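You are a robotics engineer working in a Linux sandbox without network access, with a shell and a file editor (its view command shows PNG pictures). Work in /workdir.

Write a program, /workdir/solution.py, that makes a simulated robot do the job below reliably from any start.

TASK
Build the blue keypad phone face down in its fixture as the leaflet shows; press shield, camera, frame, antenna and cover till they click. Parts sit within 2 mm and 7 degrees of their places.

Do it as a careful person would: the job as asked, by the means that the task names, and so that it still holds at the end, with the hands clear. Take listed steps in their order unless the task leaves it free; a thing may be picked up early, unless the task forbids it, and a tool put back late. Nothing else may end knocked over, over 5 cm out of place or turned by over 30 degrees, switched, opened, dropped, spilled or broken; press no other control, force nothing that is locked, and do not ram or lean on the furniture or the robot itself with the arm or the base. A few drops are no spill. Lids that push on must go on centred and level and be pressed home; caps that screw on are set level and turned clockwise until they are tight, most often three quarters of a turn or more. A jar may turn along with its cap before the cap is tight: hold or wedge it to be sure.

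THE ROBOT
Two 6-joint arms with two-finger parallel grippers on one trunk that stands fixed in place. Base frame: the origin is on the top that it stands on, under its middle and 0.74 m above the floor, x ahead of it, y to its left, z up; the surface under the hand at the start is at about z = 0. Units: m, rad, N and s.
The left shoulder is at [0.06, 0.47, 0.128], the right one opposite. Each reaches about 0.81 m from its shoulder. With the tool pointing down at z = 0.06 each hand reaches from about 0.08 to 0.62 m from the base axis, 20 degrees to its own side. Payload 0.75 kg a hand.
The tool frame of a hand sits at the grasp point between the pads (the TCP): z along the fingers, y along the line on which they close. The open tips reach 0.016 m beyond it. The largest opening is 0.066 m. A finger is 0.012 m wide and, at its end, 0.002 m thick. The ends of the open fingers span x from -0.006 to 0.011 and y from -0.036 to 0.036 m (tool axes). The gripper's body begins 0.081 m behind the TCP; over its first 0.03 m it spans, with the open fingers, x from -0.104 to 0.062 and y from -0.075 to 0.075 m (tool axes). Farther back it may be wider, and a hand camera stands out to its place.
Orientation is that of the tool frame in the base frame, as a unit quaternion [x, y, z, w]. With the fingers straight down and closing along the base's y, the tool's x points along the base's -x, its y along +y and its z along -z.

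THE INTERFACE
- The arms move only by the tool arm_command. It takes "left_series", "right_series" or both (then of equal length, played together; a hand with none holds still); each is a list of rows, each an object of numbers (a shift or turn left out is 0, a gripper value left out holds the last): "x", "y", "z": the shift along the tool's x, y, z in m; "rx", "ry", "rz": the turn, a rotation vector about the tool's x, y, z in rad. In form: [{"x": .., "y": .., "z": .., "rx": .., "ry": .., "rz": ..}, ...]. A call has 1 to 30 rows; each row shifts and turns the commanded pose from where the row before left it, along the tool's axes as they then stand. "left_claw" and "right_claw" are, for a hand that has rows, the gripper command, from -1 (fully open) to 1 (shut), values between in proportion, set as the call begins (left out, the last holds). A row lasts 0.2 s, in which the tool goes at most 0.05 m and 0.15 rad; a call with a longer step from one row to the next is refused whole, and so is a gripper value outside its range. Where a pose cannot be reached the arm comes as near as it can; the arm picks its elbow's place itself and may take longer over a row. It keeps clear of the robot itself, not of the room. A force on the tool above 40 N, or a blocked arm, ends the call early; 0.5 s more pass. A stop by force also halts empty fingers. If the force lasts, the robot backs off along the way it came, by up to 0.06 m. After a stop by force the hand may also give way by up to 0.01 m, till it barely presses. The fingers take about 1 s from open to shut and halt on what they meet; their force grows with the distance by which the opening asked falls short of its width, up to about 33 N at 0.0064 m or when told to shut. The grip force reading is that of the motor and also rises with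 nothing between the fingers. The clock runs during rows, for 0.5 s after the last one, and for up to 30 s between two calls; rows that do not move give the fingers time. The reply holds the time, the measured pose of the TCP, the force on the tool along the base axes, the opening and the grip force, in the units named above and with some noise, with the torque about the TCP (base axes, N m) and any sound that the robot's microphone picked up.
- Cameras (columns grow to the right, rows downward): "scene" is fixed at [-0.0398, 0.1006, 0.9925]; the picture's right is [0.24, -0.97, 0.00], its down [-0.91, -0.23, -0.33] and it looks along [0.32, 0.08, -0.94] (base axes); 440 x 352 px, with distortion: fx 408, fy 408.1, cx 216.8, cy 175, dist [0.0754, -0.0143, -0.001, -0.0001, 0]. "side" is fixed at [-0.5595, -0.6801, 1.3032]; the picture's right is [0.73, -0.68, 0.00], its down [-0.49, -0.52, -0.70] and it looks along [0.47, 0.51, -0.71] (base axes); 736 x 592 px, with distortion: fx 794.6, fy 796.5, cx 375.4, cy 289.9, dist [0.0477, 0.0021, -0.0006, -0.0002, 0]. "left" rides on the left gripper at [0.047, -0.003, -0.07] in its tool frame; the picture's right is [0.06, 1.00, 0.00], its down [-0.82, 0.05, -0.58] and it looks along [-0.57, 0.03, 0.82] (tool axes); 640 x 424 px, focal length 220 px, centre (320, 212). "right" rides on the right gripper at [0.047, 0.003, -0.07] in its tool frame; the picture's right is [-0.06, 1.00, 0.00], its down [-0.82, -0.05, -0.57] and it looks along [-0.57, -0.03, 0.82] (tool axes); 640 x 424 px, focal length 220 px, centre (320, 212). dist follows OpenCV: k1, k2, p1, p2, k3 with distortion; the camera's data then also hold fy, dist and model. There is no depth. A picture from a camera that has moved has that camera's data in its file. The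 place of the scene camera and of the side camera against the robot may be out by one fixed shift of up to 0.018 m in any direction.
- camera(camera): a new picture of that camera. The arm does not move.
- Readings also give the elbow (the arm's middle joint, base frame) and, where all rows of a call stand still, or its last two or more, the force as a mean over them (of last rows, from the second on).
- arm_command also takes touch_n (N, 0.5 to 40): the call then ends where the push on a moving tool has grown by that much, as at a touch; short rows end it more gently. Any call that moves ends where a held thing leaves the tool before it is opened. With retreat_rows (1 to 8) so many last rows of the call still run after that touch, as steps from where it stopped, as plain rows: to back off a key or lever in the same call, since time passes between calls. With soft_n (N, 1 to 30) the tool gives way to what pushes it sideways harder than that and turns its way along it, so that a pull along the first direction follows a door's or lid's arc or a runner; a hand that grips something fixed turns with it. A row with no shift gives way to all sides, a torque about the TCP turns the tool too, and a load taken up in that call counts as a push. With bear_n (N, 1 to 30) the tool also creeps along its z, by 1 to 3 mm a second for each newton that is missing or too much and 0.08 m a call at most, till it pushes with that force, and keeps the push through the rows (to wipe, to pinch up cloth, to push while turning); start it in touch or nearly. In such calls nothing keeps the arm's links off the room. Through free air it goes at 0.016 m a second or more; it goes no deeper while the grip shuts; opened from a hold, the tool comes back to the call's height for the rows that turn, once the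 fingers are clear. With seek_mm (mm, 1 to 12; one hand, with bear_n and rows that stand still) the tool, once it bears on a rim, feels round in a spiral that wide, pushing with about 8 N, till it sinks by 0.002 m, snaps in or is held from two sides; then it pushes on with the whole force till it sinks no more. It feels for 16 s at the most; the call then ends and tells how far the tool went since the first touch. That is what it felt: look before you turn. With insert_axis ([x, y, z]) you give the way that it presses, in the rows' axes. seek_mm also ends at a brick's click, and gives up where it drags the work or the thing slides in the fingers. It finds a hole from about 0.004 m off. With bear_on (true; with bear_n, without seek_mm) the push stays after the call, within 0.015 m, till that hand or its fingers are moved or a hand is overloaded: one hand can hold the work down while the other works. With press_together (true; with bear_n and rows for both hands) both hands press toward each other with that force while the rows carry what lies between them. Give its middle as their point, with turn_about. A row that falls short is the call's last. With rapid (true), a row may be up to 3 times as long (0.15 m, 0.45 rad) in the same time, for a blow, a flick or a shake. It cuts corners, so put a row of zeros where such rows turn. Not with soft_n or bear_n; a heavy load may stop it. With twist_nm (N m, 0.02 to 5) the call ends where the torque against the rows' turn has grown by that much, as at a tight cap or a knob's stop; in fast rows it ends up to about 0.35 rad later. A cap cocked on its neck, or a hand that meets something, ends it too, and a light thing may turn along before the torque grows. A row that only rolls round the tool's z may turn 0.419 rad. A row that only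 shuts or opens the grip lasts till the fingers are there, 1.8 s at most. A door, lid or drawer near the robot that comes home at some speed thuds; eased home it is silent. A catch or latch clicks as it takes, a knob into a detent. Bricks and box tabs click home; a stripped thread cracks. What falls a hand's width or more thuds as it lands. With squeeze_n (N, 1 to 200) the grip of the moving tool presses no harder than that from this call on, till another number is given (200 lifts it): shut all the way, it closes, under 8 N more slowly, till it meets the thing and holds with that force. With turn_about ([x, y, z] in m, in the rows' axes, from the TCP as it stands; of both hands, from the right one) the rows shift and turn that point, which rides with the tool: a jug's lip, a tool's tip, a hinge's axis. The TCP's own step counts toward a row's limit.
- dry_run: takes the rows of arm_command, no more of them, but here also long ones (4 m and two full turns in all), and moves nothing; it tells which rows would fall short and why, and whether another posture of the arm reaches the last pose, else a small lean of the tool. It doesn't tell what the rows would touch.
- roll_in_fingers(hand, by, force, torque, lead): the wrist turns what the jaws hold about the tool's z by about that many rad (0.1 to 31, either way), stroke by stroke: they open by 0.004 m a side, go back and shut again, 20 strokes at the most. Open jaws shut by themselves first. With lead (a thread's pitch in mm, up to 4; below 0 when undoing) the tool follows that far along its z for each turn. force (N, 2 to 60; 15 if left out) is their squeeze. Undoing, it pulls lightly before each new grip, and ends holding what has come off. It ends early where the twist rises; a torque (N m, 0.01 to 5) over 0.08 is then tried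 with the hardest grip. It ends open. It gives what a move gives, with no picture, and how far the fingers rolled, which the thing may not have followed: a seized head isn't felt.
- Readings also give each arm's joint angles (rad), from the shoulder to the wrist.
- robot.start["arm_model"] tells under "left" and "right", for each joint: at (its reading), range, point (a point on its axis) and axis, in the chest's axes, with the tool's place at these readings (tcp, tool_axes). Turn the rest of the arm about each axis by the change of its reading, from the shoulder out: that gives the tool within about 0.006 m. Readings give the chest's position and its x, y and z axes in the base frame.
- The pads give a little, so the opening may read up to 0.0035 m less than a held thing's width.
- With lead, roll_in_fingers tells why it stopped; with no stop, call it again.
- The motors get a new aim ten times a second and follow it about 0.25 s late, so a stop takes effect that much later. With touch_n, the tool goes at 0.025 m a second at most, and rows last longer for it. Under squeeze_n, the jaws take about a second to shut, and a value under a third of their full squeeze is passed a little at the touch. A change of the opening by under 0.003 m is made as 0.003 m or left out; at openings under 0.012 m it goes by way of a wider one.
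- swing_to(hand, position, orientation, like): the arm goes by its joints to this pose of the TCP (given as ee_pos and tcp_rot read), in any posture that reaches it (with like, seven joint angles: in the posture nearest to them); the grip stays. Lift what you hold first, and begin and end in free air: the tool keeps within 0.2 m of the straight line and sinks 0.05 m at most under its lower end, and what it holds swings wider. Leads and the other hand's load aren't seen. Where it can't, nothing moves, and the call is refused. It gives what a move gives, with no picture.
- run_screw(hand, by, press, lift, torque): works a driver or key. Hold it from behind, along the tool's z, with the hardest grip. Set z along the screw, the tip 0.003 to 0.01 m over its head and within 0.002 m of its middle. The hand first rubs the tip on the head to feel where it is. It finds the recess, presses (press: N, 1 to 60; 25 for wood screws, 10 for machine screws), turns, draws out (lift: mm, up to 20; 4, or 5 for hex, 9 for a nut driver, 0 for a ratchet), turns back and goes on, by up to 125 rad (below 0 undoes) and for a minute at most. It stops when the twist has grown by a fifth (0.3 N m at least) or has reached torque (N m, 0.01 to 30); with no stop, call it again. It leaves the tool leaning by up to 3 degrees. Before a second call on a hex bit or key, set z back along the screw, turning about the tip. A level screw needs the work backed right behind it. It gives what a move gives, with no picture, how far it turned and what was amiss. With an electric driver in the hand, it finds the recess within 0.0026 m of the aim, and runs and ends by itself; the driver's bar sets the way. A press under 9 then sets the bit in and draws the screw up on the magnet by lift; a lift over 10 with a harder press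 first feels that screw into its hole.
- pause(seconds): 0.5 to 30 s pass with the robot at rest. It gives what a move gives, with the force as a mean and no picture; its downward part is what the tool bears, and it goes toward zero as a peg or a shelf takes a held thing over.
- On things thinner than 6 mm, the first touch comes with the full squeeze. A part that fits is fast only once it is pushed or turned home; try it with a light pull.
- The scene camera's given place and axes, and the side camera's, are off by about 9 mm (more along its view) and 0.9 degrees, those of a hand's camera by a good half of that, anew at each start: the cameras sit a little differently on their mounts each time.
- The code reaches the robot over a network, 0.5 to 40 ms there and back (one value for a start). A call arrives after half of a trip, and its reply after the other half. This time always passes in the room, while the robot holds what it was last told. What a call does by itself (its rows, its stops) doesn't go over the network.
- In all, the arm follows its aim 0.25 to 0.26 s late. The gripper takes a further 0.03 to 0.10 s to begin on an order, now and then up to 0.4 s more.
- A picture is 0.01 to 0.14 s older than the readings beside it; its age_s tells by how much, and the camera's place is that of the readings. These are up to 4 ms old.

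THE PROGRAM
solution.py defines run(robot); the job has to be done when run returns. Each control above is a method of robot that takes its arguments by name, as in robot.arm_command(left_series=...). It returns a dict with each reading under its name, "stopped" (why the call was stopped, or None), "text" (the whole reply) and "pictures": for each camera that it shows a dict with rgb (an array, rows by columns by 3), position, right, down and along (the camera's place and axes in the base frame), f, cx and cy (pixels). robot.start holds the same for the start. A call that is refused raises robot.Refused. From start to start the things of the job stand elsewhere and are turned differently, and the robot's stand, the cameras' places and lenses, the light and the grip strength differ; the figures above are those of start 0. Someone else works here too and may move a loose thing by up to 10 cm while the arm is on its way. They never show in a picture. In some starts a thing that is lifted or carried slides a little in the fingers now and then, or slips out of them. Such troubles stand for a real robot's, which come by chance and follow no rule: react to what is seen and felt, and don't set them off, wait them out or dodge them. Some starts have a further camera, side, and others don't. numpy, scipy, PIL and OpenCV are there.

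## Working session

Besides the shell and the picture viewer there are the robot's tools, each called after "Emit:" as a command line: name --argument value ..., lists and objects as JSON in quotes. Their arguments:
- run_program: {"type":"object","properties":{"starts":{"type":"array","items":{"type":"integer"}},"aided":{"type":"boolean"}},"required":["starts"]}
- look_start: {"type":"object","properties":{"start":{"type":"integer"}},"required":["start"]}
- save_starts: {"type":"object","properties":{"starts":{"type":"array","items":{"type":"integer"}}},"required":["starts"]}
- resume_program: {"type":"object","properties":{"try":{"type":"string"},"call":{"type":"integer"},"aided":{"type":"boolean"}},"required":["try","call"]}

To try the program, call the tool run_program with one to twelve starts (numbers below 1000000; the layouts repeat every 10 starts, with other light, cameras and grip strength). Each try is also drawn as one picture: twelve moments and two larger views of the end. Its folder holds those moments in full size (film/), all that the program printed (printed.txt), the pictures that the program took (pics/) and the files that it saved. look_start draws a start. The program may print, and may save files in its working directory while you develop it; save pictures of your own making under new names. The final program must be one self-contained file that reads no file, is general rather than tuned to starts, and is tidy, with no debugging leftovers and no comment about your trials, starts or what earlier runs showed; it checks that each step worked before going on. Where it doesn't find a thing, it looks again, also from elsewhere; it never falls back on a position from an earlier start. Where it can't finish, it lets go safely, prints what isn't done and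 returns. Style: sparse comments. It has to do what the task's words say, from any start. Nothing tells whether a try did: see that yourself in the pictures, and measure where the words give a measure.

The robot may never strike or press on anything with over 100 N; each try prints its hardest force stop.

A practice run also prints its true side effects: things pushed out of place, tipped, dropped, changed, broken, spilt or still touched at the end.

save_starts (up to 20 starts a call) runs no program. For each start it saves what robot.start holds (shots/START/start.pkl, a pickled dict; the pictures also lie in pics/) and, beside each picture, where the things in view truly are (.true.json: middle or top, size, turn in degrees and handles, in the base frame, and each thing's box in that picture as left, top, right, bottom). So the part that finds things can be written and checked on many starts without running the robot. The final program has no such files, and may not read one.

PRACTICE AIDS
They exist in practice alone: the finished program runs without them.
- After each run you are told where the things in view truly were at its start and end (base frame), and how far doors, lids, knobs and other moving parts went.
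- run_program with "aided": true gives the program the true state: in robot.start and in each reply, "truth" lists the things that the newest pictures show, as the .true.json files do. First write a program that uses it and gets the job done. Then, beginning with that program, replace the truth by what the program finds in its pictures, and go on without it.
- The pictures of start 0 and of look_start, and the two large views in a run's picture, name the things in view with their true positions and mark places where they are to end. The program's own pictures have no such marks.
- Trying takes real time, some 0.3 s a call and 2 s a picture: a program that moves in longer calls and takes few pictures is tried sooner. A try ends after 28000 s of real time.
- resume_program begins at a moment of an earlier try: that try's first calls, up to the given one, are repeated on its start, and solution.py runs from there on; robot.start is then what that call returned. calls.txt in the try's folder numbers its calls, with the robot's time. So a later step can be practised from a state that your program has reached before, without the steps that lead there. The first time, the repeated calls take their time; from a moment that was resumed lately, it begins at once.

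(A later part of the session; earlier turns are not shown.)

```bash
cd /workdir && ls && wc -l src/*.py && cat mk.sh && cat src/a_geometry.py src/b_world.py src/c_shapes.py
```

```text
M.pkl
PS.pkl
V.pkl
bundle.py
dev.py
e1.py
e2.py
e3.py
e4.py
e5.py
e6.py
e7.py
ed.py
geo.py
kin.py
lab.py
m0.py
m1.py
mk.sh
mont.py
mount0.pkl
pics
plot.py
rp.py
runs
shots
small.py
solution.py
src
start0
t1.py
t10.py
t11.py
t12.py
t13.py
t14.py
t15.py
t16.py
t17.py
t2.py
t3.py
t4.py
t5.py
t6.py
t7.py
t8.py
t9.py
tools.py
v
vis.py
x1.py
z_dev.py
   82 src/a_geometry.py
   98 src/b_world.py
   49 src/c_shapes.py
  173 src/d_models.py
  291 src/e_vision.py
  117 src/f_arm.py
  187 src/g_task.py
  997 total
#!/bin/sh
cd /workdir; if [ -n "$1" ]; then cat src/*.py z_dev.py $1 > solution.py; else cat src/*.py > solution.py; fi; python -c "import ast;ast.parse(open('solution.py').read())"; wc -l solution.py
"""Builds the keypad phone in its fixture. Lengths are in mm; a part's x axis points to the phone's top."""
from dataclasses import dataclass

import cv2
import numpy as np
from numpy.linalg import inv, norm
from scipy.linalg import block_diag
from scipy.spatial.transform import Rotation


# ---------------------------------------------------------------- geometry

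def twist(v):
    T = np.eye(4)
    T[:3, :3] = cv2.Rodrigues(np.array(v[3:], float))[0]
    T[:3, 3] = v[:3]
    return T


def untwist(T):
    return np.r_[T[:3, 3], Rotation.from_matrix(T[:3, :3]).as_rotvec()]


def frame(x=0.0, y=0.0, z=0.0, yaw=0.0):
    return twist((x, y, z, 0, 0, np.radians(yaw)))


def tilted(pitch, roll=0.0):
    return twist((0, 0, 0, 0, -np.radians(pitch), 0)) @ twist((0, 0, 0, np.radians(roll), 0, 0))


DOWN = np.diag([-1.0, 1, -1, 1])
DEGREES = np.r_[1, 1, 1, [np.pi / 180] * 3]


def six(T):
    return untwist(T) / DEGREES


def moved(T, points):
    return np.asarray(points, float) @ T[:3, :3].T + T[:3, 3]


def heading(T):
    return np.degrees(np.arctan2(T[1, 0], T[0, 0]))


def lean(T):
    return np.degrees(np.arccos(min(abs(T[2, 2]), 1)))


def adjoint(T):
    A = np.zeros((6, 6))
    A[:3, :3] = A[3:, 3:] = T[:3, :3]
    A[:3, 3:] = np.cross(T[:3, 3], T[:3, :3].T).T
    return A


def forward(side, q):
    """The tool's pose and the joints' screws; side is 1 for the left arm and -1 for the right."""
    roll, bend = np.array([0.0, 0, -side]), np.array([0.0, 1, 0])
    links = [(0, 0, roll), (0, 0, bend), (60, 300, bend), (0, 300, roll), (0, 0, bend), (0, 0, roll)]
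    T, screws = frame(60, 470 * side, 128.2), []
    for (x, z, axis), angle in zip(links, q):
        T = T @ twist((x, 0, z, *(axis * angle)))
        axis = T[:3, :3] @ axis
        screws.append(np.r_[np.cross(T[:3, 3], axis), axis])
    return T @ frame(z=199.7), np.array(screws).T


def inverse(side, T):
    """Joint angles for a tool pose, or for the nearest one where it lies out of reach."""
    x, y, z = T[:3, 3] - 199.7 * T[:3, 2] - (60, 470 * side, 128.2)
    upper, kink = np.hypot(300, 60), np.arctan2(60, 300)
    elbow = np.arccos(np.clip((x * x + y * y + z * z - upper ** 2 - 300 ** 2) / (600 * upper), -1, 1))
    shoulder = np.arctan2(np.hypot(x, y), z) - np.arctan2(300 * np.sin(elbow), upper + 300 * np.cos(elbow))
    waist = np.arctan2(y, x)
    M = (frame(yaw=np.degrees(waist)) @ twist((0, 0, 0, 0, shoulder + elbow, 0)))[:3, :3].T @ T[:3, :3]
    return np.array([-side * waist, shoulder - kink, elbow + kink, -side * np.arctan2(M[1, 2], M[0, 2]),
                     np.arccos(min(M[2, 2], 1)), -side * np.arctan2(M[2, 1], -M[2, 0])])


# ---------------------------------------------------------------- what is known, as one Kalman filter

class World:
    def __init__(self):
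        self.bodies, self.P = [], np.zeros((0, 0))

    def shift(self, step):
        for body in self.bodies:
            body.shift(step[body.slot])

    def snapshot(self):
        return [(body.parent, body.state.copy()) for body in self.bodies], self.P.copy()

    def restore(self, snapshot):
        for body, (parent, state) in zip(self.bodies, snapshot[0]):
            body.parent, body.state = parent, state.copy()
        self.P = snapshot[1].copy()

    def measure(self, H, surprise, sigma):
        gain = self.P @ H.T @ inv(H @ self.P @ H.T + np.diag(np.square(sigma)))
        self.P = self.P - gain @ H @ self.P
        self.shift(gain @ surprise)


class Body:
    """A pose in its parent's frame, uncertain by sigma (mm and degrees along its own axes)."""

    def __init__(self, world, parent, state, sigma, shape=None):
        self.world, self.parent, self.state, self.shape, self.sigma = world, parent, state, shape, sigma
        self.slot = slice(len(world.P), len(world.P) + 6)
        self.match, self.seen = 0.0, 0
        world.bodies.append(self)
        world.P = block_diag(world.P, np.zeros((6, 6)))
        self.loosen(sigma)

    def local(self):
        return self.state, adjoint(self.state)

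    def shift(self, step):
        self.state = self.state @ twist(step)

    def pose(self):
        return self.parent.pose() @ self.local()[0] if self.parent else self.local()[0]

    def screws(self):
        if self.parent:
            J, above = self.parent.screws(), adjoint(self.parent.pose())
        else:
            J, above = np.zeros((6, len(self.world.P))), np.eye(6)
        J[:, self.slot] = above @ self.local()[1]
        return J

    def against(self, other):
        """How the filter's state moves this body against another, along its own axes."""
        return adjoint(inv(self.pose())) @ (self.screws() - (other.screws() if other else 0))

    def doubt(self, other):
        G = self.against(other)
        return np.sqrt(np.maximum(np.diag(G @ self.world.P @ G.T), 0)) / DEGREES

    def loosen(self, sigma):
        self.world.P[self.slot, self.slot] += np.diag((DEGREES * sigma) ** 2)

    def put(self, parent, state, sigma):
        self.parent, self.state = parent, state
        self.world.P[self.slot] = self.world.P[:, self.slot] = 0
        self.loosen(sigma)

    def attach(self, parent):
        F = np.eye(len(self.world.P))
        F[self.slot] = self.against(parent)
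        self.world.P = F @ self.world.P @ F.T
        self.parent, self.state = parent, inv(parent.pose()) @ self.pose() if parent else self.pose()

    def fade(self, keep):
        self.state = twist(keep * untwist(self.state))
        self.world.P[self.slot] *= keep
        self.world.P[:, self.slot] *= keep
        self.loosen(np.sqrt(1 - keep ** 2) * np.array(self.sigma))


class Linkage(Body):
    """An arm at its joint readings; its state is the errors of those readings."""

    def __init__(self, world, base, side):
        super().__init__(world, base, np.zeros(6), (0.005, 0.015, 0.015, 1.5, 2.5, 4))
        self.side, self.readings, self.cached = side, np.zeros(6), (None, None)

    def local(self):
        q = self.readings + self.state
        if not np.array_equal(q, self.cached[0]):
            self.cached = q, forward(self.side, q)
        return self.cached[1]

    def shift(self, step):
        self.state = self.state + step


# ---------------------------------------------------------------- shapes

def rect(x, y, w, h, r=0.0):
    n = 1 if r == 0 else 3 if r < 1.6 else 7
    points = []
    for k, (sx, sy) in enumerate([(1, 1), (-1, 1), (-1, -1), (1, -1)]):
        for a in np.linspace(k * np.pi / 2, (k + 1) * np.pi / 2, n):
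            points.append((x + sx * (w / 2 - r) + r * np.cos(a), y + sy * (h / 2 - r) + r * np.sin(a)))
    return np.array(points)


def disc(x, y, d):
    a = np.linspace(0, 2 * np.pi, 24 if d > 5 else 12, endpoint=False)
    return np.c_[x + d / 2 * np.cos(a), y + d / 2 * np.sin(a)]


def prism(outline, z0, z1, colour, holes=(), side=0.5, shiny=False):
    side = np.multiply(colour, side) if np.isscalar(side) else side
    return [([np.asarray(outline, float)] + [h[::-1] for h in holes], z0, z1, tuple(map(float, colour)),
             tuple(map(float, side)), shiny)]


def paint(outline, z, colour, shiny=False):
    return prism(outline, z + 0.01, z + 0.01, colour, shiny=shiny)


class Shape:
    """Upright prisms, cut into layers that are painted from the lowest up."""

    def __init__(self, prisms, ground=None):
        self.ground, self.layers, corners, following, n = ground, [], [], [], 0
        for loops, z0, z1, top, side, shiny in prisms:
            ends = np.cumsum([0] + [len(l) for l in loops])
            xy = np.vstack(loops)
            step = np.concatenate([np.roll(np.arange(a, b), -1) for a, b in zip(ends, ends[1:])])
            cuts = np.linspace(z0, z1, 1 + max(1, int(np.ceil((z1 - z0) / 2.6))))
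            for lo, hi in zip(cuts, cuts[1:]):
                corners.append(np.c_[xy, np.full(len(xy), lo), np.full(len(xy), hi)])
                following.append(step + n)
                self.layers.append((hi, n + ends, top if hi == z1 else None, side if hi > lo else None, shiny))
                n += len(xy)
        corners = np.vstack(corners)
        self.low, self.high, self.next = corners[:, :3], corners[:, [0, 1, 3]], np.concatenate(following)
        edge = self.low[self.next] - self.low
        self.outward = np.c_[edge[:, 1], -edge[:, 0], np.zeros(n)]
        self.half, self.top = np.abs(self.low[:, :2]).max(0), self.high[:, 2].max()
        self.radius = norm(self.low[:, :2], axis=1).max()
```

```bash
cd /workdir && cat src/d_models.py
```

```text
# ---------------------------------------------------------------- the kit

BOARD, BLUE, STEEL, GOLD = (200, 185, 155), (70, 95, 150), (170, 160, 150), (215, 165, 80)
MAT, PLATE = (60, 120, 135), (150, 140, 135)
GREY, BLACK, WHITE, ORANGE = (85, 85, 88), (30, 28, 28), (225, 215, 200), (215, 110, 45)
CASE = rect(0, 0, 134, 56, 7)
CAVITY = rect(0, 0, 130.8, 52.8, 5.4)


def brackets(x, y, w, h, long_x, long_y, thick, z0, z1, colour, side=1.0, inset=0.0):
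    out = []
    for sx in (-1, 1):
        for sy in (-1, 1):
            out += prism(rect(x + sx * (w - long_x) / 2, y + sy * (h + thick + inset) / 2, long_x, thick - inset), z0, z1, colour, side=side)
            out += prism(rect(x + sx * (w + thick + inset) / 2, y + sy * (h - long_y) / 2, thick - inset, long_y), z0, z1, colour, side=side)
    return out


def fixture_model():
    out = prism(rect(0, 0, 182, 90.8, 6), -6, 0, PLATE, shiny=True) + paint([(89.9, 0), (77, 11), (77, -11)], 0, (190, 60, 50))
    out += brackets(0, 0, 134.8, 56.8, 22, 22, 5.9, 0, 2.45, np.multiply(ORANGE, 0.8), 0.7)
    out += brackets(0, 0, 134.8, 56.8, 22, 22, 5.9, 2.45, 4.9, ORANGE, 0.75, 1.7)
    for x in (-83, 83):
        for y in (-37.1, 37.1):
            out += prism(disc(x, y, 7.7), 0, 0.8, (185, 175, 165), shiny=True)
    return out


def shell_model():
    dark = np.multiply(BLUE, 0.6)
    out = prism(CASE, 0, 1.5, BLUE, [rect(-26, 0, 51, 41)]) + prism(CASE, 1.5, 7.1, BLUE, [CAVITY])
    out += paint(rect(30, 0, 40, 32), 1.5, (95, 100, 95))
    for x, pin in ((-59.5, 16.5), (58, -16.5)):
        out += prism(disc(x, pin, 5.6), 1.5, 5.6, BLUE) + prism(disc(x, -pin, 5.6), 1.5, 5.6, BLUE)
        out += prism(disc(x, pin, 2.6), 5.6, 8.9, np.multiply(BLUE, 0.8))
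    for x, w, h, long_x, long_y in ((30, 44.7, 36.7, 7, 7), (58.9, 8.7, 16.7, 4.35, 3), (-59.8, 7.7, 12.7, 3.85, 3)):
        out += brackets(x, 0, w, h, long_x, long_y, 1.1, 1.5, 2.7, dark)
    return out


def main_board_model():
    out = prism(rect(0, 0, 126, 44, 3), 0, 1, (45, 110, 60), [disc(58, -16.5, 3.5), disc(-59.5, 16.5, 3.5)])
    for x, w, h, top in ((-38, 17, 20, 3), (-17, 17, 20, 3), (-59.6, 6, 8, 3.7)):
        out += prism(rect(x, 0, w, h), 1, top, STEEL)
    out += prism(rect(13, 3, 10.5, 10.5), 1, 2.3, (70, 62, 62)) + prism(rect(22, -6, 6, 8), 1, 2.3, (70, 62, 62))
    return out + brackets(16, 0, 27.6, 31.6, 6, 6, 0.8, 1, 3.3, STEEL, 0.6) + brackets(49, 0, 13, 13, 4, 4, 0.8, 1, 3.7, BLACK, 0.6)


def inner_frame_model():
    dark = np.multiply(GREY, 0.6)
    out = prism(CASE, 0, 5.6, GREY, [CAVITY]) + prism(CASE, 5.6, 6.8, GREY, [rect(49, 0, 13.8, 13.8)])
    out += prism(CASE, 6.8, 8.5, GREY, [CAVITY]) + paint(rect(-17, 0, 52, 30, 1), 6.8, WHITE)
    for x, y, w, h, long_x, long_y, top in ((-17, 0, 60.7, 40.7, 9, 9, 9.5), (-56.5, 0, 11.6, 42.6, 5.8, 4, 9.1),
                                            (58, 16, 8.7, 12.7, 4.35, 3, 8.5)):
        out += brackets(x, y, w, h, long_x, long_y, 0.9, 6.8, top, dark)
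    for y, d in ((-12.5, 20.8), (14, 12.8)):
        out += prism(disc(29, y, d + 1.6), 6.8, 9.4, dark, [disc(29, y, d)], 1)
    for y in (-4, 0, 4):
        out += prism(rect(14.1, y, 1.6, 2.4), 6.8, 9.8, GOLD)
    return out


def cover_model():
    out = prism(CASE, 0, 8.8, BLUE) + prism(rect(0, 0, 133, 55, 6.5), 8.8, 9.4, BLUE, side=1)
    out += paint(disc(49, 0, 12), 9.4, WHITE) + paint(disc(49, 0, 8.7), 9.41, BLACK)
    for k in range(-2, 3):
        out += paint(rect(29 + 3 * k, -12.5, 1.2, 14 - 2 * abs(k)), 9.4, (55, 55, 60))
    return out


def display_model():
    out = prism(rect(0, 0, 44, 36, 1), 0, 4, (175, 170, 165), side=0.75, shiny=True)
    out += paint(rect(-16.7, 0, 8.6, 22), 4, (225, 140, 35)) + paint(rect(3, 0, 23.4, 13.8), 4, WHITE, True)
    return out + paint(rect(2.7, 0.6, 16.8, 6.6), 4.01, (125, 118, 105))


def key_sheet_model():
    out = prism(rect(0, 0, 55, 45, 2), 1.8, 5.5, WHITE, side=0.7, shiny=True) + paint(disc(19.7, 0, 10.9), 5.5, (115, 112, 112))
    for x in -19.95 + 9.56 * np.arange(4):
        for y in (-12.45, 0, 12.45):
            out += paint(disc(x, y, 6.8), 5.5, (150, 145, 142))
    return out


def padded_model(w, h, colour):
    out = prism(rect(0, 0, w, h, 1.4), 0, 3.8, colour)
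    return out + paint(rect(0, h / 4, 1.8, 1.8), 3.8, GOLD) + paint(rect(0, -h / 4, 1.8, 1.8), 3.8, GOLD)


def shield_model():
    out = prism(rect(0, 0, 26, 30, 0.8), 0, 3, (165, 155, 145), side=0.7, shiny=True)
    return out + [dot for x in (-8, 0, 8) for y in (-10, 0, 10) for dot in paint(disc(x, y, 1.3), 3, BLACK)]


def camera_model():
    out = prism(rect(0, 0, 12, 12, 0.8), 0, 6.7, (66, 64, 66), side=0.6) + prism(disc(0, 0, 8), 6.7, 10.3, (62, 60, 62))
    return out + paint(disc(0, 0, 4.7), 10.3, (65, 75, 145))


def torch_model():
    return prism(rect(0, 0, 8, 12, 1), 0, 6, WHITE, side=0.65) + paint(disc(0, 0, 5), 6, (230, 195, 60))


def motor_model():
    return prism(disc(0, 0, 12), 0, 5.1, (160, 150, 138), side=0.85, shiny=True) + paint(disc(0, 0, 9), 5.1, (70, 120, 185))


def ringer_model():
    out = prism(disc(0, 0, 20), 0, 5.8, (55, 52, 52), side=0.7) + paint(disc(0, 0, 17), 5.8, (130, 128, 128))
    return out + paint(disc(0, 0, 8), 5.81, (175, 168, 158), True)


def battery_model():
    return prism(rect(0, 0, 60, 40, 1.4), 0, 7, WHITE, side=0.6) + paint(rect(27.6, 0, 4.75, 39.6), 7, (70, 65, 62))


def antenna_model():
    out, turns = prism(rect(0, 0, 11, 42, 1.7), 0, 5.8, (165, 45, 35), side=0.6), (18.2, 8.1, 0, -8.1, -18.2)
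    for y in turns:
        out += paint(rect(0, y, 7.4, 1.4), 5.8, GOLD)
    for x, a, b in zip((3, -3, 3, -3), turns, turns[1:]):
        out += paint(rect(x, (a + b) / 2, 1.4, a - b), 5.8, GOLD)
    return out


def shifted(prisms, x, y, z, yaw):
    T = frame(x, y, z, yaw)
    return [([loop @ T[:2, :2].T + (x, y) for loop in loops], z0 + z, z1 + z, *rest) for loops, z0, z1, *rest in prisms]


@dataclass
class Kind:
    name: str
    model: list
    board: str          # the board that it comes on
    stored: tuple       # x, y, z and turn on that board
    stand: tuple        # size of the block under it there
    holder: str
    seat: tuple         # x, y, z in the holder
    guides: float       # how far the seat's guides rise above the part's foot
    grip: tuple         # x and height of the fingertips on the part
    turns: int = 1      # in how many turns it looks the same; 0 if round
    clicks: bool = False


KIT = [
    Kind('front shell', shell_model(), 'large', (0, -126, 7, 2), None, 'fixture', (0, 0, 0), 5, (0, 2.0)),
    Kind('display', display_model(), 'small', (-52, -102, 7, 3), (41.7, 33), 'front shell', (30, 0, 1.5), 2, (0, 1.2)),
    Kind('key sheet', key_sheet_model(), 'small', (40, -102, 7, -3), (53, 42), 'front shell', (-26, 0, -0.2), 2, (0, 2.9)),
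    Kind('microphone', padded_model(7, 12, (65, 135, 65)), 'small', (-22, -34, 7, 0), (5.4, 8.5), 'front shell', (-59.8, 0, 1.5), 2, (1.5, 1.8), 2),
    Kind('earpiece', padded_model(8, 16, (60, 57, 58)), 'small', (-66, -34, 7, 0), (5.4, 13), 'front shell', (58.9, 0, 1.5), 2, (-1, 1.8), 2),
    Kind('main board', main_board_model(), 'large', (0, -42, 7, -2), None, 'front shell', (0, 0, 5.6), 3.5, (8, -1.5)),
    Kind('shield', shield_model(), 'small', (28, -34, 7, 4), (24, 27), 'main board', (16, 0, 1), 2.5, (0, 0.9), 2, True),
    Kind('camera', camera_model(), 'small', (76, -34, 7, 0), (9.5, 9.5), 'main board', (49, 0, 1), 2.8, (0, 3.5), 4, True),
    Kind('inner frame', inner_frame_model(), 'large', (0, 42, 0, 1), None, 'front shell', (0, 0, 7.1), 5, (0, 2.5), 1, True),
    Kind('torch', torch_model(), 'small', (44, 26, 7, 0), (6.5, 8.5), 'inner frame', (58, 16, 6.8), 2.5, (0, 3.2), 2),
    Kind('motor', motor_model(), 'small', (-6, 26, 7, 0), (7.5, 7.5), 'inner frame', (29, 14, 6.8), 2.7, (0, 3.0), 0),
    Kind('ringer', ringer_model(), 'small', (-62, 26, 7, 0), (13.5, 13.5), 'inner frame', (29, -12.5, 6.8), 2.7, (0, 3.2), 0),
    Kind('battery', battery_model(), 'small', (26, 96, 7, 3), (57.7, 36.7), 'inner frame', (-17, 0, 6.8), 2.8, (0, 3.0)),
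    Kind('antenna', antenna_model(), 'small', (-62, 96, 7, -3), (9, 38.5), 'inner frame', (-56.5, 0, 6.8), 2.5, (0, 3.0), 2, True),
    Kind('back cover', cover_model(), 'large', (0, 126, 0, -1), None, 'inner frame', (0, 0, 8), 6, (0, 3.5), 1, True),
]


def stands_model(board):
    return [block for kind in KIT if kind.board == board and kind.stand
            for block in shifted(prism(rect(0, 0, *kind.stand), -7, 0, (62, 57, 50), side=1), *kind.stored)]


def stocked_model(board):
    return [layer for kind in KIT if kind.board == board for layer in shifted(kind.model, *kind.stored)]
```

```bash
cd /workdir && cat src/e_vision.py
```

```text
# ---------------------------------------------------------------- vision

FINGER = np.array([(14.9, 14.5, -15), (8.5, 1.35, 15.8), (8.5, 0, 15.8), (-1.45, 0, 15.8), (-16.2, 4.1, -25)])
SLACK = DEGREES * (0.08, 0.08, 0.08, 0.04, 0.04, 0.04)


class Picture:
    def __init__(self, shot, arm):
        self.rgb, self.arm, self.opening = shot['rgb'].astype(np.float32), arm, arm.opening
        self.f, self.centre = shot['f'], np.array([shot['cx'] - 0.5, shot['cy'] - 0.5])
        self.size = np.array(self.rgb.shape[1::-1])
        self.reading = camera_pose(shot) @ inv(arm.mount)

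    def seen_pose(self, body):
        return inv(self.arm.camera.pose()) @ body.pose()

    def project(self, points):
        return points[..., :2] / np.maximum(points[..., 2:], 5) * self.f + self.centre

    def rays(self, pixels):
        return np.c_[(pixels - self.centre) / self.f, np.ones(len(pixels))]

    def finger_corners(self):
        return [(FINGER + (0, self.opening / 2, 0)) * (1, side, 1) for side in (-1, 1)]

    def fingers(self, fine=1):
        mask = np.zeros(self.size[::-1] * fine, np.uint8)
        for corners, border in zip(self.finger_corners(), (-9, self.size[0] + 9)):
            line = self.project(moved(self.seen_pose(self.arm.tool), corners))
            line = np.vstack([(border, line[0, 1] - 8), line, 4 * line[-1] - 3 * line[-2], (border, 900)])
            cv2.fillPoly(mask, [np.int32(((line + 0.5) * fine - 0.5) * 16)], 1, shift=4)
        return mask

    def shows(self, body):
        points = moved(self.seen_pose(body), body.shape.high)
        pixels = self.project(points)
        return ((points[:, 2] > 30) & (pixels > 0).all(1) & (pixels < self.size).all(1)).any() and points[:, 2].min() > 10


def camera_pose(shot):
    T = frame(*np.multiply(shot['position'], 1000))
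    T[:3, :3] = Rotation.from_matrix(np.c_[shot['right'], shot['down'], shot['along']]).as_matrix()
    return T


def render(picture, bodies, fine=4):
    """Colours of the bodies as the picture should show them, and which layer owns each pixel."""
    jobs, spread = [], []
    for body in bodies:
        shape, T, level = body.shape, picture.seen_pose(body), body.pose()[2, 3]
        low, high = picture.project(moved(T, shape.low)), picture.project(moved(T, shape.high))
        quads = np.stack([low, low[shape.next], high[shape.next], high], 1)
        facing = ((inv(T)[:3, 3] - shape.low) * shape.outward).sum(1) > 0
        spread += [low, high]
        jobs += [(level + layer[0], body, layer, quads, facing) for layer in shape.layers]
    spread = np.vstack(spread)
    corner = np.clip(spread.min(0) - 8, 0, picture.size - 16).astype(int)
    w, h = np.clip(spread.max(0) + 8, corner + 16, picture.size).astype(int) - corner
    canvas = np.empty((h * fine, w * fine, 3), np.uint8)
    cv2.rectangle(canvas, (0, 0), (w * fine, h * fine), BOARD, -1)
    for body in bodies:
        if body.shape.ground:
            apron = np.c_[rect(0, 0, *(2 * body.shape.half + 14)), np.full(4, body.shape.low[0, 2])]
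            apron = picture.project(moved(picture.seen_pose(body), apron)) - corner
            cv2.fillPoly(canvas, [np.int32(apron * fine)], body.shape.ground)
    owner = np.zeros((h, w), np.uint16)
    jobs.sort(key=lambda job: job[0])
    for k, (_, body, (z, ends, top, side, _), quads, facing) in enumerate(jobs, 1):
        mine = quads[ends[0]:ends[-1]] - corner
        faces = []
        if side and facing[ends[0]:ends[-1]].any():
            faces.append((mine[facing[ends[0]:ends[-1]]], side))
        if top:
            faces.append((np.split(mine[:, 3], ends[1:-1] - ends[0]), top))
        for loops, colour in faces:
            cv2.fillPoly(canvas, [np.int32(((loop + 0.5) * fine - 0.5) * 16) for loop in loops], colour, shift=4)
            cv2.fillPoly(owner, [np.int32(loop * 16) for loop in loops], k, shift=4)
    colours = cv2.resize(canvas, (w, h), interpolation=cv2.INTER_AREA).astype(np.float32)
    return colours, owner, corner, np.array([(0, 0, 1)] + [(bodies.index(j[1]), j[2][0], j[2][4]) for j in jobs])


def slopes(image, pixels, normals, taps):
    along = normals[:, ::-1] * [-1, 1]
    total = 0
    for side in (-1, 0, 1):
        grid = np.float32(pixels[:, None] + side * along[:, None] + taps[:, None] * normals[:, None])
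        total = total + cv2.remap(image, grid[..., 0], grid[..., 1], cv2.INTER_CUBIC, borderMode=cv2.BORDER_REPLICATE)
    return (total[:, 2:] - total[:, :-2]) / 3


def edge_offsets(picture, colours, corner, pixels, normals, shiny, reach, blur):
    """For each drawn edge, the three likeliest offsets to the picture's edge, and how well each matches."""
    image = picture.rgb if blur < 1 else cv2.GaussianBlur(picture.rgb, (0, 0), np.sqrt(blur ** 2 - 0.4))
    step = 0.5 if blur < 1 else 1.0
    half, shifts = int(round(3 * max(blur, 0.8) / step)), int(reach / step)
    model = slopes(colours, pixels - corner, normals, step * np.arange(-half - 1, half + 2))
    real = slopes(image, pixels, normals, step * np.arange(-half - shifts - 1, half + shifts + 2))
    window = np.hanning(2 * half + 5)[2:-2].astype(np.float32)
    product, energy = (np.lib.stride_tricks.sliding_window_view(a, 2 * half + 1, axis=1) for a in (real, (real ** 2).sum(2)))
    product, energy = np.einsum('nsct,ntc->ns', product, model * window[:, None]), energy @ window
    size = np.sqrt((model ** 2).sum(2) @ window + 1e-6)[:, None]
    score = product / size / np.sqrt(energy + (0.06 * size) ** 2 + 150)
    score[shiny] = np.maximum(score[shiny], -0.9 * score[shiny])
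    a, b, c = score[:, :-2], score[:, 1:-1], score[:, 2:]
    peaks = np.where((b > a) & (b >= c), np.maximum(b, 0), 0)
    best = np.argsort(-peaks, axis=1)[:, :3]
    a, b, c, quality = (np.take_along_axis(x, best, 1) for x in (a, b, c, peaks))
    return step * (best + 1 - shifts + np.clip(0.5 * (a - c) / np.minimum(a - 2 * b + c, -1e-6), -1, 1)), quality


def body_edges(picture, bodies, blur):
    colours, owner, corner, layers = render(picture, bodies)
    colours = cv2.GaussianBlur(colours, (0, 0), blur)
    gx, gy = (cv2.Sobel(colours, -1, *d, scale=1 / 8) for d in ((1, 0), (0, 1)))
    xx, yy, xy = (cv2.transform(a * b, np.ones((1, 3))) for a, b in ((gx, gx), (gy, gy), (gx, gy)))
    strength = np.sqrt(xx + yy)
    h, w = owner.shape
    free = cv2.dilate(picture.fingers(), np.ones((7, 7), np.uint8))[corner[1]:corner[1] + h, corner[0]:corner[0] + w] == 0
    cells = (strength * free)[2:2 + (h - 4) // 3 * 3, 2:2 + (w - 4) // 3 * 3]
    cells = cells.reshape(len(cells) // 3, 3, -1, 3).transpose(0, 2, 1, 3).reshape(len(cells) // 3, -1, 9)
    row, col = np.nonzero(cells.max(2) > 8 / blur)
    best = cells[row, col].argmax(1)
    v, u = 2 + 3 * row + best // 3, 2 + 3 * col + best % 3
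    angle = 0.5 * np.arctan2(2 * xy[v, u], xx[v, u] - yy[v, u])
    du, dv = np.rint(np.cos(angle)).astype(int), np.rint(np.sin(angle)).astype(int)
    front = cv2.dilate(owner, np.ones((3, 3), np.uint8))[v, u]
    keep = (strength[v, u] >= np.maximum(strength[v + dv, u + du], strength[v - dv, u - du])) & (front > 0)
    u, v, angle, (which, height, _) = u[keep], v[keep], angle[keep], layers[front[keep]].T
    shiny = cv2.dilate(np.uint8(layers[:, 2])[owner], np.ones((3, 3), np.uint8))[v, u] > 0
    pixels, which = np.c_[u, v] + corner * 1.0, which.astype(int)
    rays, T = picture.rays(pixels), np.array([picture.seen_pose(body) for body in bodies])[which]
    depth = (height + (T[:, :3, 2] * T[:, :3, 3]).sum(1)) / (rays * T[:, :3, 2]).sum(1)
    return colours, corner, pixels, np.c_[np.cos(angle), np.sin(angle)], shiny, which, rays * depth[:, None]


def finger_edges(picture, bodies, blur):
    cover = cv2.resize(np.float32(picture.fingers(4)), tuple(picture.size), interpolation=cv2.INTER_AREA)
    colours = cv2.GaussianBlur(np.dstack([170 - 140 * cover] * 3), (0, 0), blur)
    points, normals = [], []
    for corners in picture.finger_corners():
        corners = moved(picture.seen_pose(bodies[0]), corners)
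        for a, b, shares in ((1, 0, (0.03, 0.8, 30)), (1, 2, (0.5, 0.5, 1)), (2, 3, (0.15, 0.85, 5)), (3, 4, (0.05, 0.8, 30))):
            along = np.diff(picture.project(corners[[a, b]]), axis=0)[0]
            points += [corners[a] + share * (corners[b] - corners[a]) for share in np.linspace(*shares)]
            normals += [along[::-1] * (1, -1) / norm(along)] * shares[2]
    points, nothing = np.array(points), np.zeros(len(points), int)
    return colours, np.zeros(2), picture.project(points), np.array(normals), nothing > 0, nothing, points


def fit(picture, bodies, reaches=(4, 2.5), edges=body_edges):
    """Updates the filter so that the bodies' edges lie on the picture's; notes on each body how well it matches."""
    camera = picture.arm.camera
    world, done = camera.world, 0
    picture.arm.assume(picture.reading)
    for reach in reaches:
        blur = 0.65 if reach <= 5 else reach / 7
        colours, corner, pixels, normals, shiny, which, points = edges(picture, bodies, blur)
        for body in bodies:
            body.match, body.seen = 0.0, 0
        if len(pixels) < 6:
            world.shift(np.zeros(len(world.P)) - done)
            return None
        offsets, quality = edge_offsets(picture, colours, corner, pixels, normals, shiny, reach, blur)
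        pull = np.c_[normals, -(normals * points[:, :2] / points[:, 2:]).sum(1)] * picture.f / points[:, 2:]
        J, slack = np.zeros((len(pixels), 6 * len(bodies))), []
        for k, body in enumerate(bodies):
            back, mine = inv(picture.seen_pose(body)), which == k
            local = pull[mine] @ back[:3, :3].T
            J[mine, 6 * k:6 * k + 6] = np.c_[local, np.cross(moved(back, points[mine]), local)]
            share = 0.12 / (body.shape.radius if body.shape else 30)
            slack += [np.eye(3) * 0.07 ** 2 + np.outer(back[:3, 3], back[:3, 3]) * share ** 2, np.diag(np.square([2, 2, 1])) * share ** 2]
        G = np.vstack([body.against(camera) for body in bodies])
        S = G @ world.P @ G.T + block_diag(*slack) + (G[:, camera.slot] * SLACK ** 2) @ G[:, camera.slot].T
        already = J @ G @ (np.zeros(len(world.P)) + done)
        change = np.zeros(len(pixels))
        for spread in np.geomspace(reach / 1.6, 0.6 * blur + 0.1, 10):
            belief = quality ** 4 * np.exp(-0.5 * ((offsets - change[:, None]) / spread) ** 2)
            sure = belief.sum(1)
            aim = (belief * offsets).sum(1) / (sure + 1e-12)
            weighted = J.T * (sure / (sure + 0.15) / (spread + 0.5) ** 2)
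            A = weighted @ J
            mix = inv(np.eye(len(A)) + A @ S)
            push = mix @ (weighted @ (aim + already))
            change = J @ (S @ push) - already
        step = world.P @ (G.T @ push)
        world.shift(step - done)
        done = step
        agree = (quality * (np.abs(offsets - change[:, None]) < 0.9)).max(1)
        for k in np.unique(which):
            bodies[k].match, bodies[k].seen = agree[which == k].mean(), (which == k).sum()
    P = world.P - world.P @ G.T @ mix @ A @ G @ world.P
    world.P = (P + P.T) / 2
    return dict(pixels=pixels, normals=normals, J=J, S=S, weight=sure / (sure + 0.15), residual=aim - change, agree=agree, which=which)


def contours(rgb, blur=1.1):
    """Colour gradients, scaled so that shade and contrast matter little."""
    smooth = cv2.GaussianBlur(np.log(np.maximum(rgb, 0) + 12), (0, 0), blur)
    gx, gy = (cv2.Sobel(smooth, -1, *d, scale=blur / 8) for d in ((1, 0), (0, 1)))
    size = np.sqrt((gx * gx + gy * gy).sum(2, keepdims=True) + 0.05 ** 2)
    return gx / size, gy / size


def plan_of(shape, yaw, scale):
    half = int(np.abs(moved(frame(yaw=yaw), shape.low)[:, :2]).max() * scale) + 5
    plan = np.full((8 * half + 4, 8 * half + 4, 3), shape.ground or BOARD, np.uint8)
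    corners = (moved(frame(yaw=yaw), shape.high)[:, :2] * scale + half + 0.5) * 4 - 0.5
    for _, ends, top, _, _ in sorted(shape.layers, key=lambda layer: layer[0]):
        if top:
            cv2.fillPoly(plan, np.split(np.int32(corners[ends[0]:ends[-1]] * 16), ends[1:-1] - ends[0]), top, shift=4)
    return cv2.resize(plan, (2 * half + 1,) * 2, interpolation=cv2.INTER_AREA).astype(np.float32)


def candidates(picture, pose, shape, span, turn, count=3):
    """Likely poses of a shape that lies in the plane of the given pose, within span and turn of it, best first."""
    picture.arm.assume(picture.reading)
    T = inv(picture.arm.camera.pose()) @ pose
    scale = float(np.clip(22 / shape.radius, 0.3 if span > 60 else 0.55, 1.6))
    half = int((span + shape.radius) * scale) + 6
    x, y = np.meshgrid(*[np.arange(-half, half + 1) / scale] * 2)
    grid = np.float32(picture.project(moved(T, np.stack([x, y, np.full_like(x, 0.7 * shape.top)], -1))))
    shrink = max(picture.f / norm(T[:3, 3]) / scale, 1)
    view = cv2.remap(cv2.GaussianBlur(picture.rgb, (0, 0), 0.4 * shrink), grid, None, cv2.INTER_LINEAR,
                     borderMode=cv2.BORDER_REPLICATE)
    shown = cv2.remap(1 - picture.fingers(), grid, None, cv2.INTER_NEAREST)
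    shown = cv2.erode(shown, np.ones((3, 3), np.uint8)).astype(np.float32)
    seen = [g * shown[..., None] for g in contours(view)]
    found, steps = [], int(turn / np.degrees(2.2 / scale / shape.radius) + 0.7)
    for yaw in np.linspace(-turn, turn, 2 * steps + 1) if steps else [0]:
        model = contours(plan_of(shape, yaw, scale))
        weight = sum((g * g).sum(2) for g in model)
        score = sum(cv2.matchTemplate(a, b, cv2.TM_CCORR) for a, b in zip(seen, model))
        score /= cv2.matchTemplate(shown, weight, cv2.TM_CCORR) + 0.25 * weight.sum()
        middle = len(score) // 2
        peaks = (score == cv2.dilate(score, np.ones((7, 7), np.uint8))) & (score > 0.6 * score.max())
        for v, u in zip(*np.nonzero(peaks)):
            if np.hypot(u - middle, v - middle) <= span * scale:
                found.append((score[v, u], (u - middle) / scale, (v - middle) / scale, yaw))
    kept = []
    for c in sorted(found, reverse=True):
        if all(np.hypot(c[1] - k[1], c[2] - k[2]) > 4 / scale or abs(c[3] - k[3]) > 20 for k in kept):
            kept.append(c)
        if len(kept) == count:
            break
    return [(score, pose @ frame(x, y, 0, yaw)) for score, x, y, yaw in kept]


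def settle_on(picture, body, poses, group, least):
    """Tries the body at each pose and keeps the fit that matches best, if any matches well enough."""
    world, camera = body.world, picture.arm.camera
    picture.arm.assume(picture.reading)
    before, best, best_score = world.snapshot(), None, 0
    for pose in poses:
        world.measure(body.against(camera)[[0, 1, 5]], untwist(inv(body.pose()) @ pose)[[0, 1, 5]], (1.5, 1.5, 0.03))
        if fit(picture, group, (8, 5, 4, 2.5)):
            seen = sum(member.seen for member in group)
            match = sum(member.match * member.seen for member in group) / seen
            if match > least and match * seen / (seen + 15) > best_score:
                best, best_score = world.snapshot(), match * seen / (seen + 15)
        world.restore(before)
    if best:
        world.restore(best)
    return best_score


class Limb:
    """An arm's place in the filter: its base, joints, tool and camera."""

    def __init__(self, world, name, start):
        self.name, self.side = name, 1 if name == 'left' else -1
        self.note(start)
        self.mount = inv(self.reading) @ camera_pose(start['pictures'][name])
        self.base = Body(world, None, np.eye(4), (2, 2, 2, 0.3, 0.3, 0.3))
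        self.linkage = Linkage(world, self.base, self.side)
        self.wrist = Body(world, self.linkage, np.eye(4), (1, 1, 1, 0.3, 0.3, 0.3))
        self.tool = Body(world, self.wrist, np.eye(4), (0.35, 0.35, 0.35, 0.15, 0.15, 0.15))
        self.camera = Body(world, self.tool, self.mount, (4, 4, 4, 0.6, 0.6, 0.6))
        self.linkage.readings, self.assumed = inverse(self.side, self.reading), self.reading

    def note(self, reply):
        self.reading = frame(*np.multiply(reply[self.name + '_ee_pos'], 1000))
        self.reading[:3, :3] = Rotation.from_quat(reply[self.name + '_tcp_rot']).as_matrix()
        self.opening = reply[self.name + '_gripper_width'] * 1000

    def assume(self, reading):
        if reading is not self.assumed:
            step = untwist(inv(self.assumed) @ reading)
            self.tool.fade(np.exp(-(norm(step[:3]) + 150 * norm(step[3:])) / 150))
            self.linkage.readings, self.assumed = inverse(self.side, reading), reading
```

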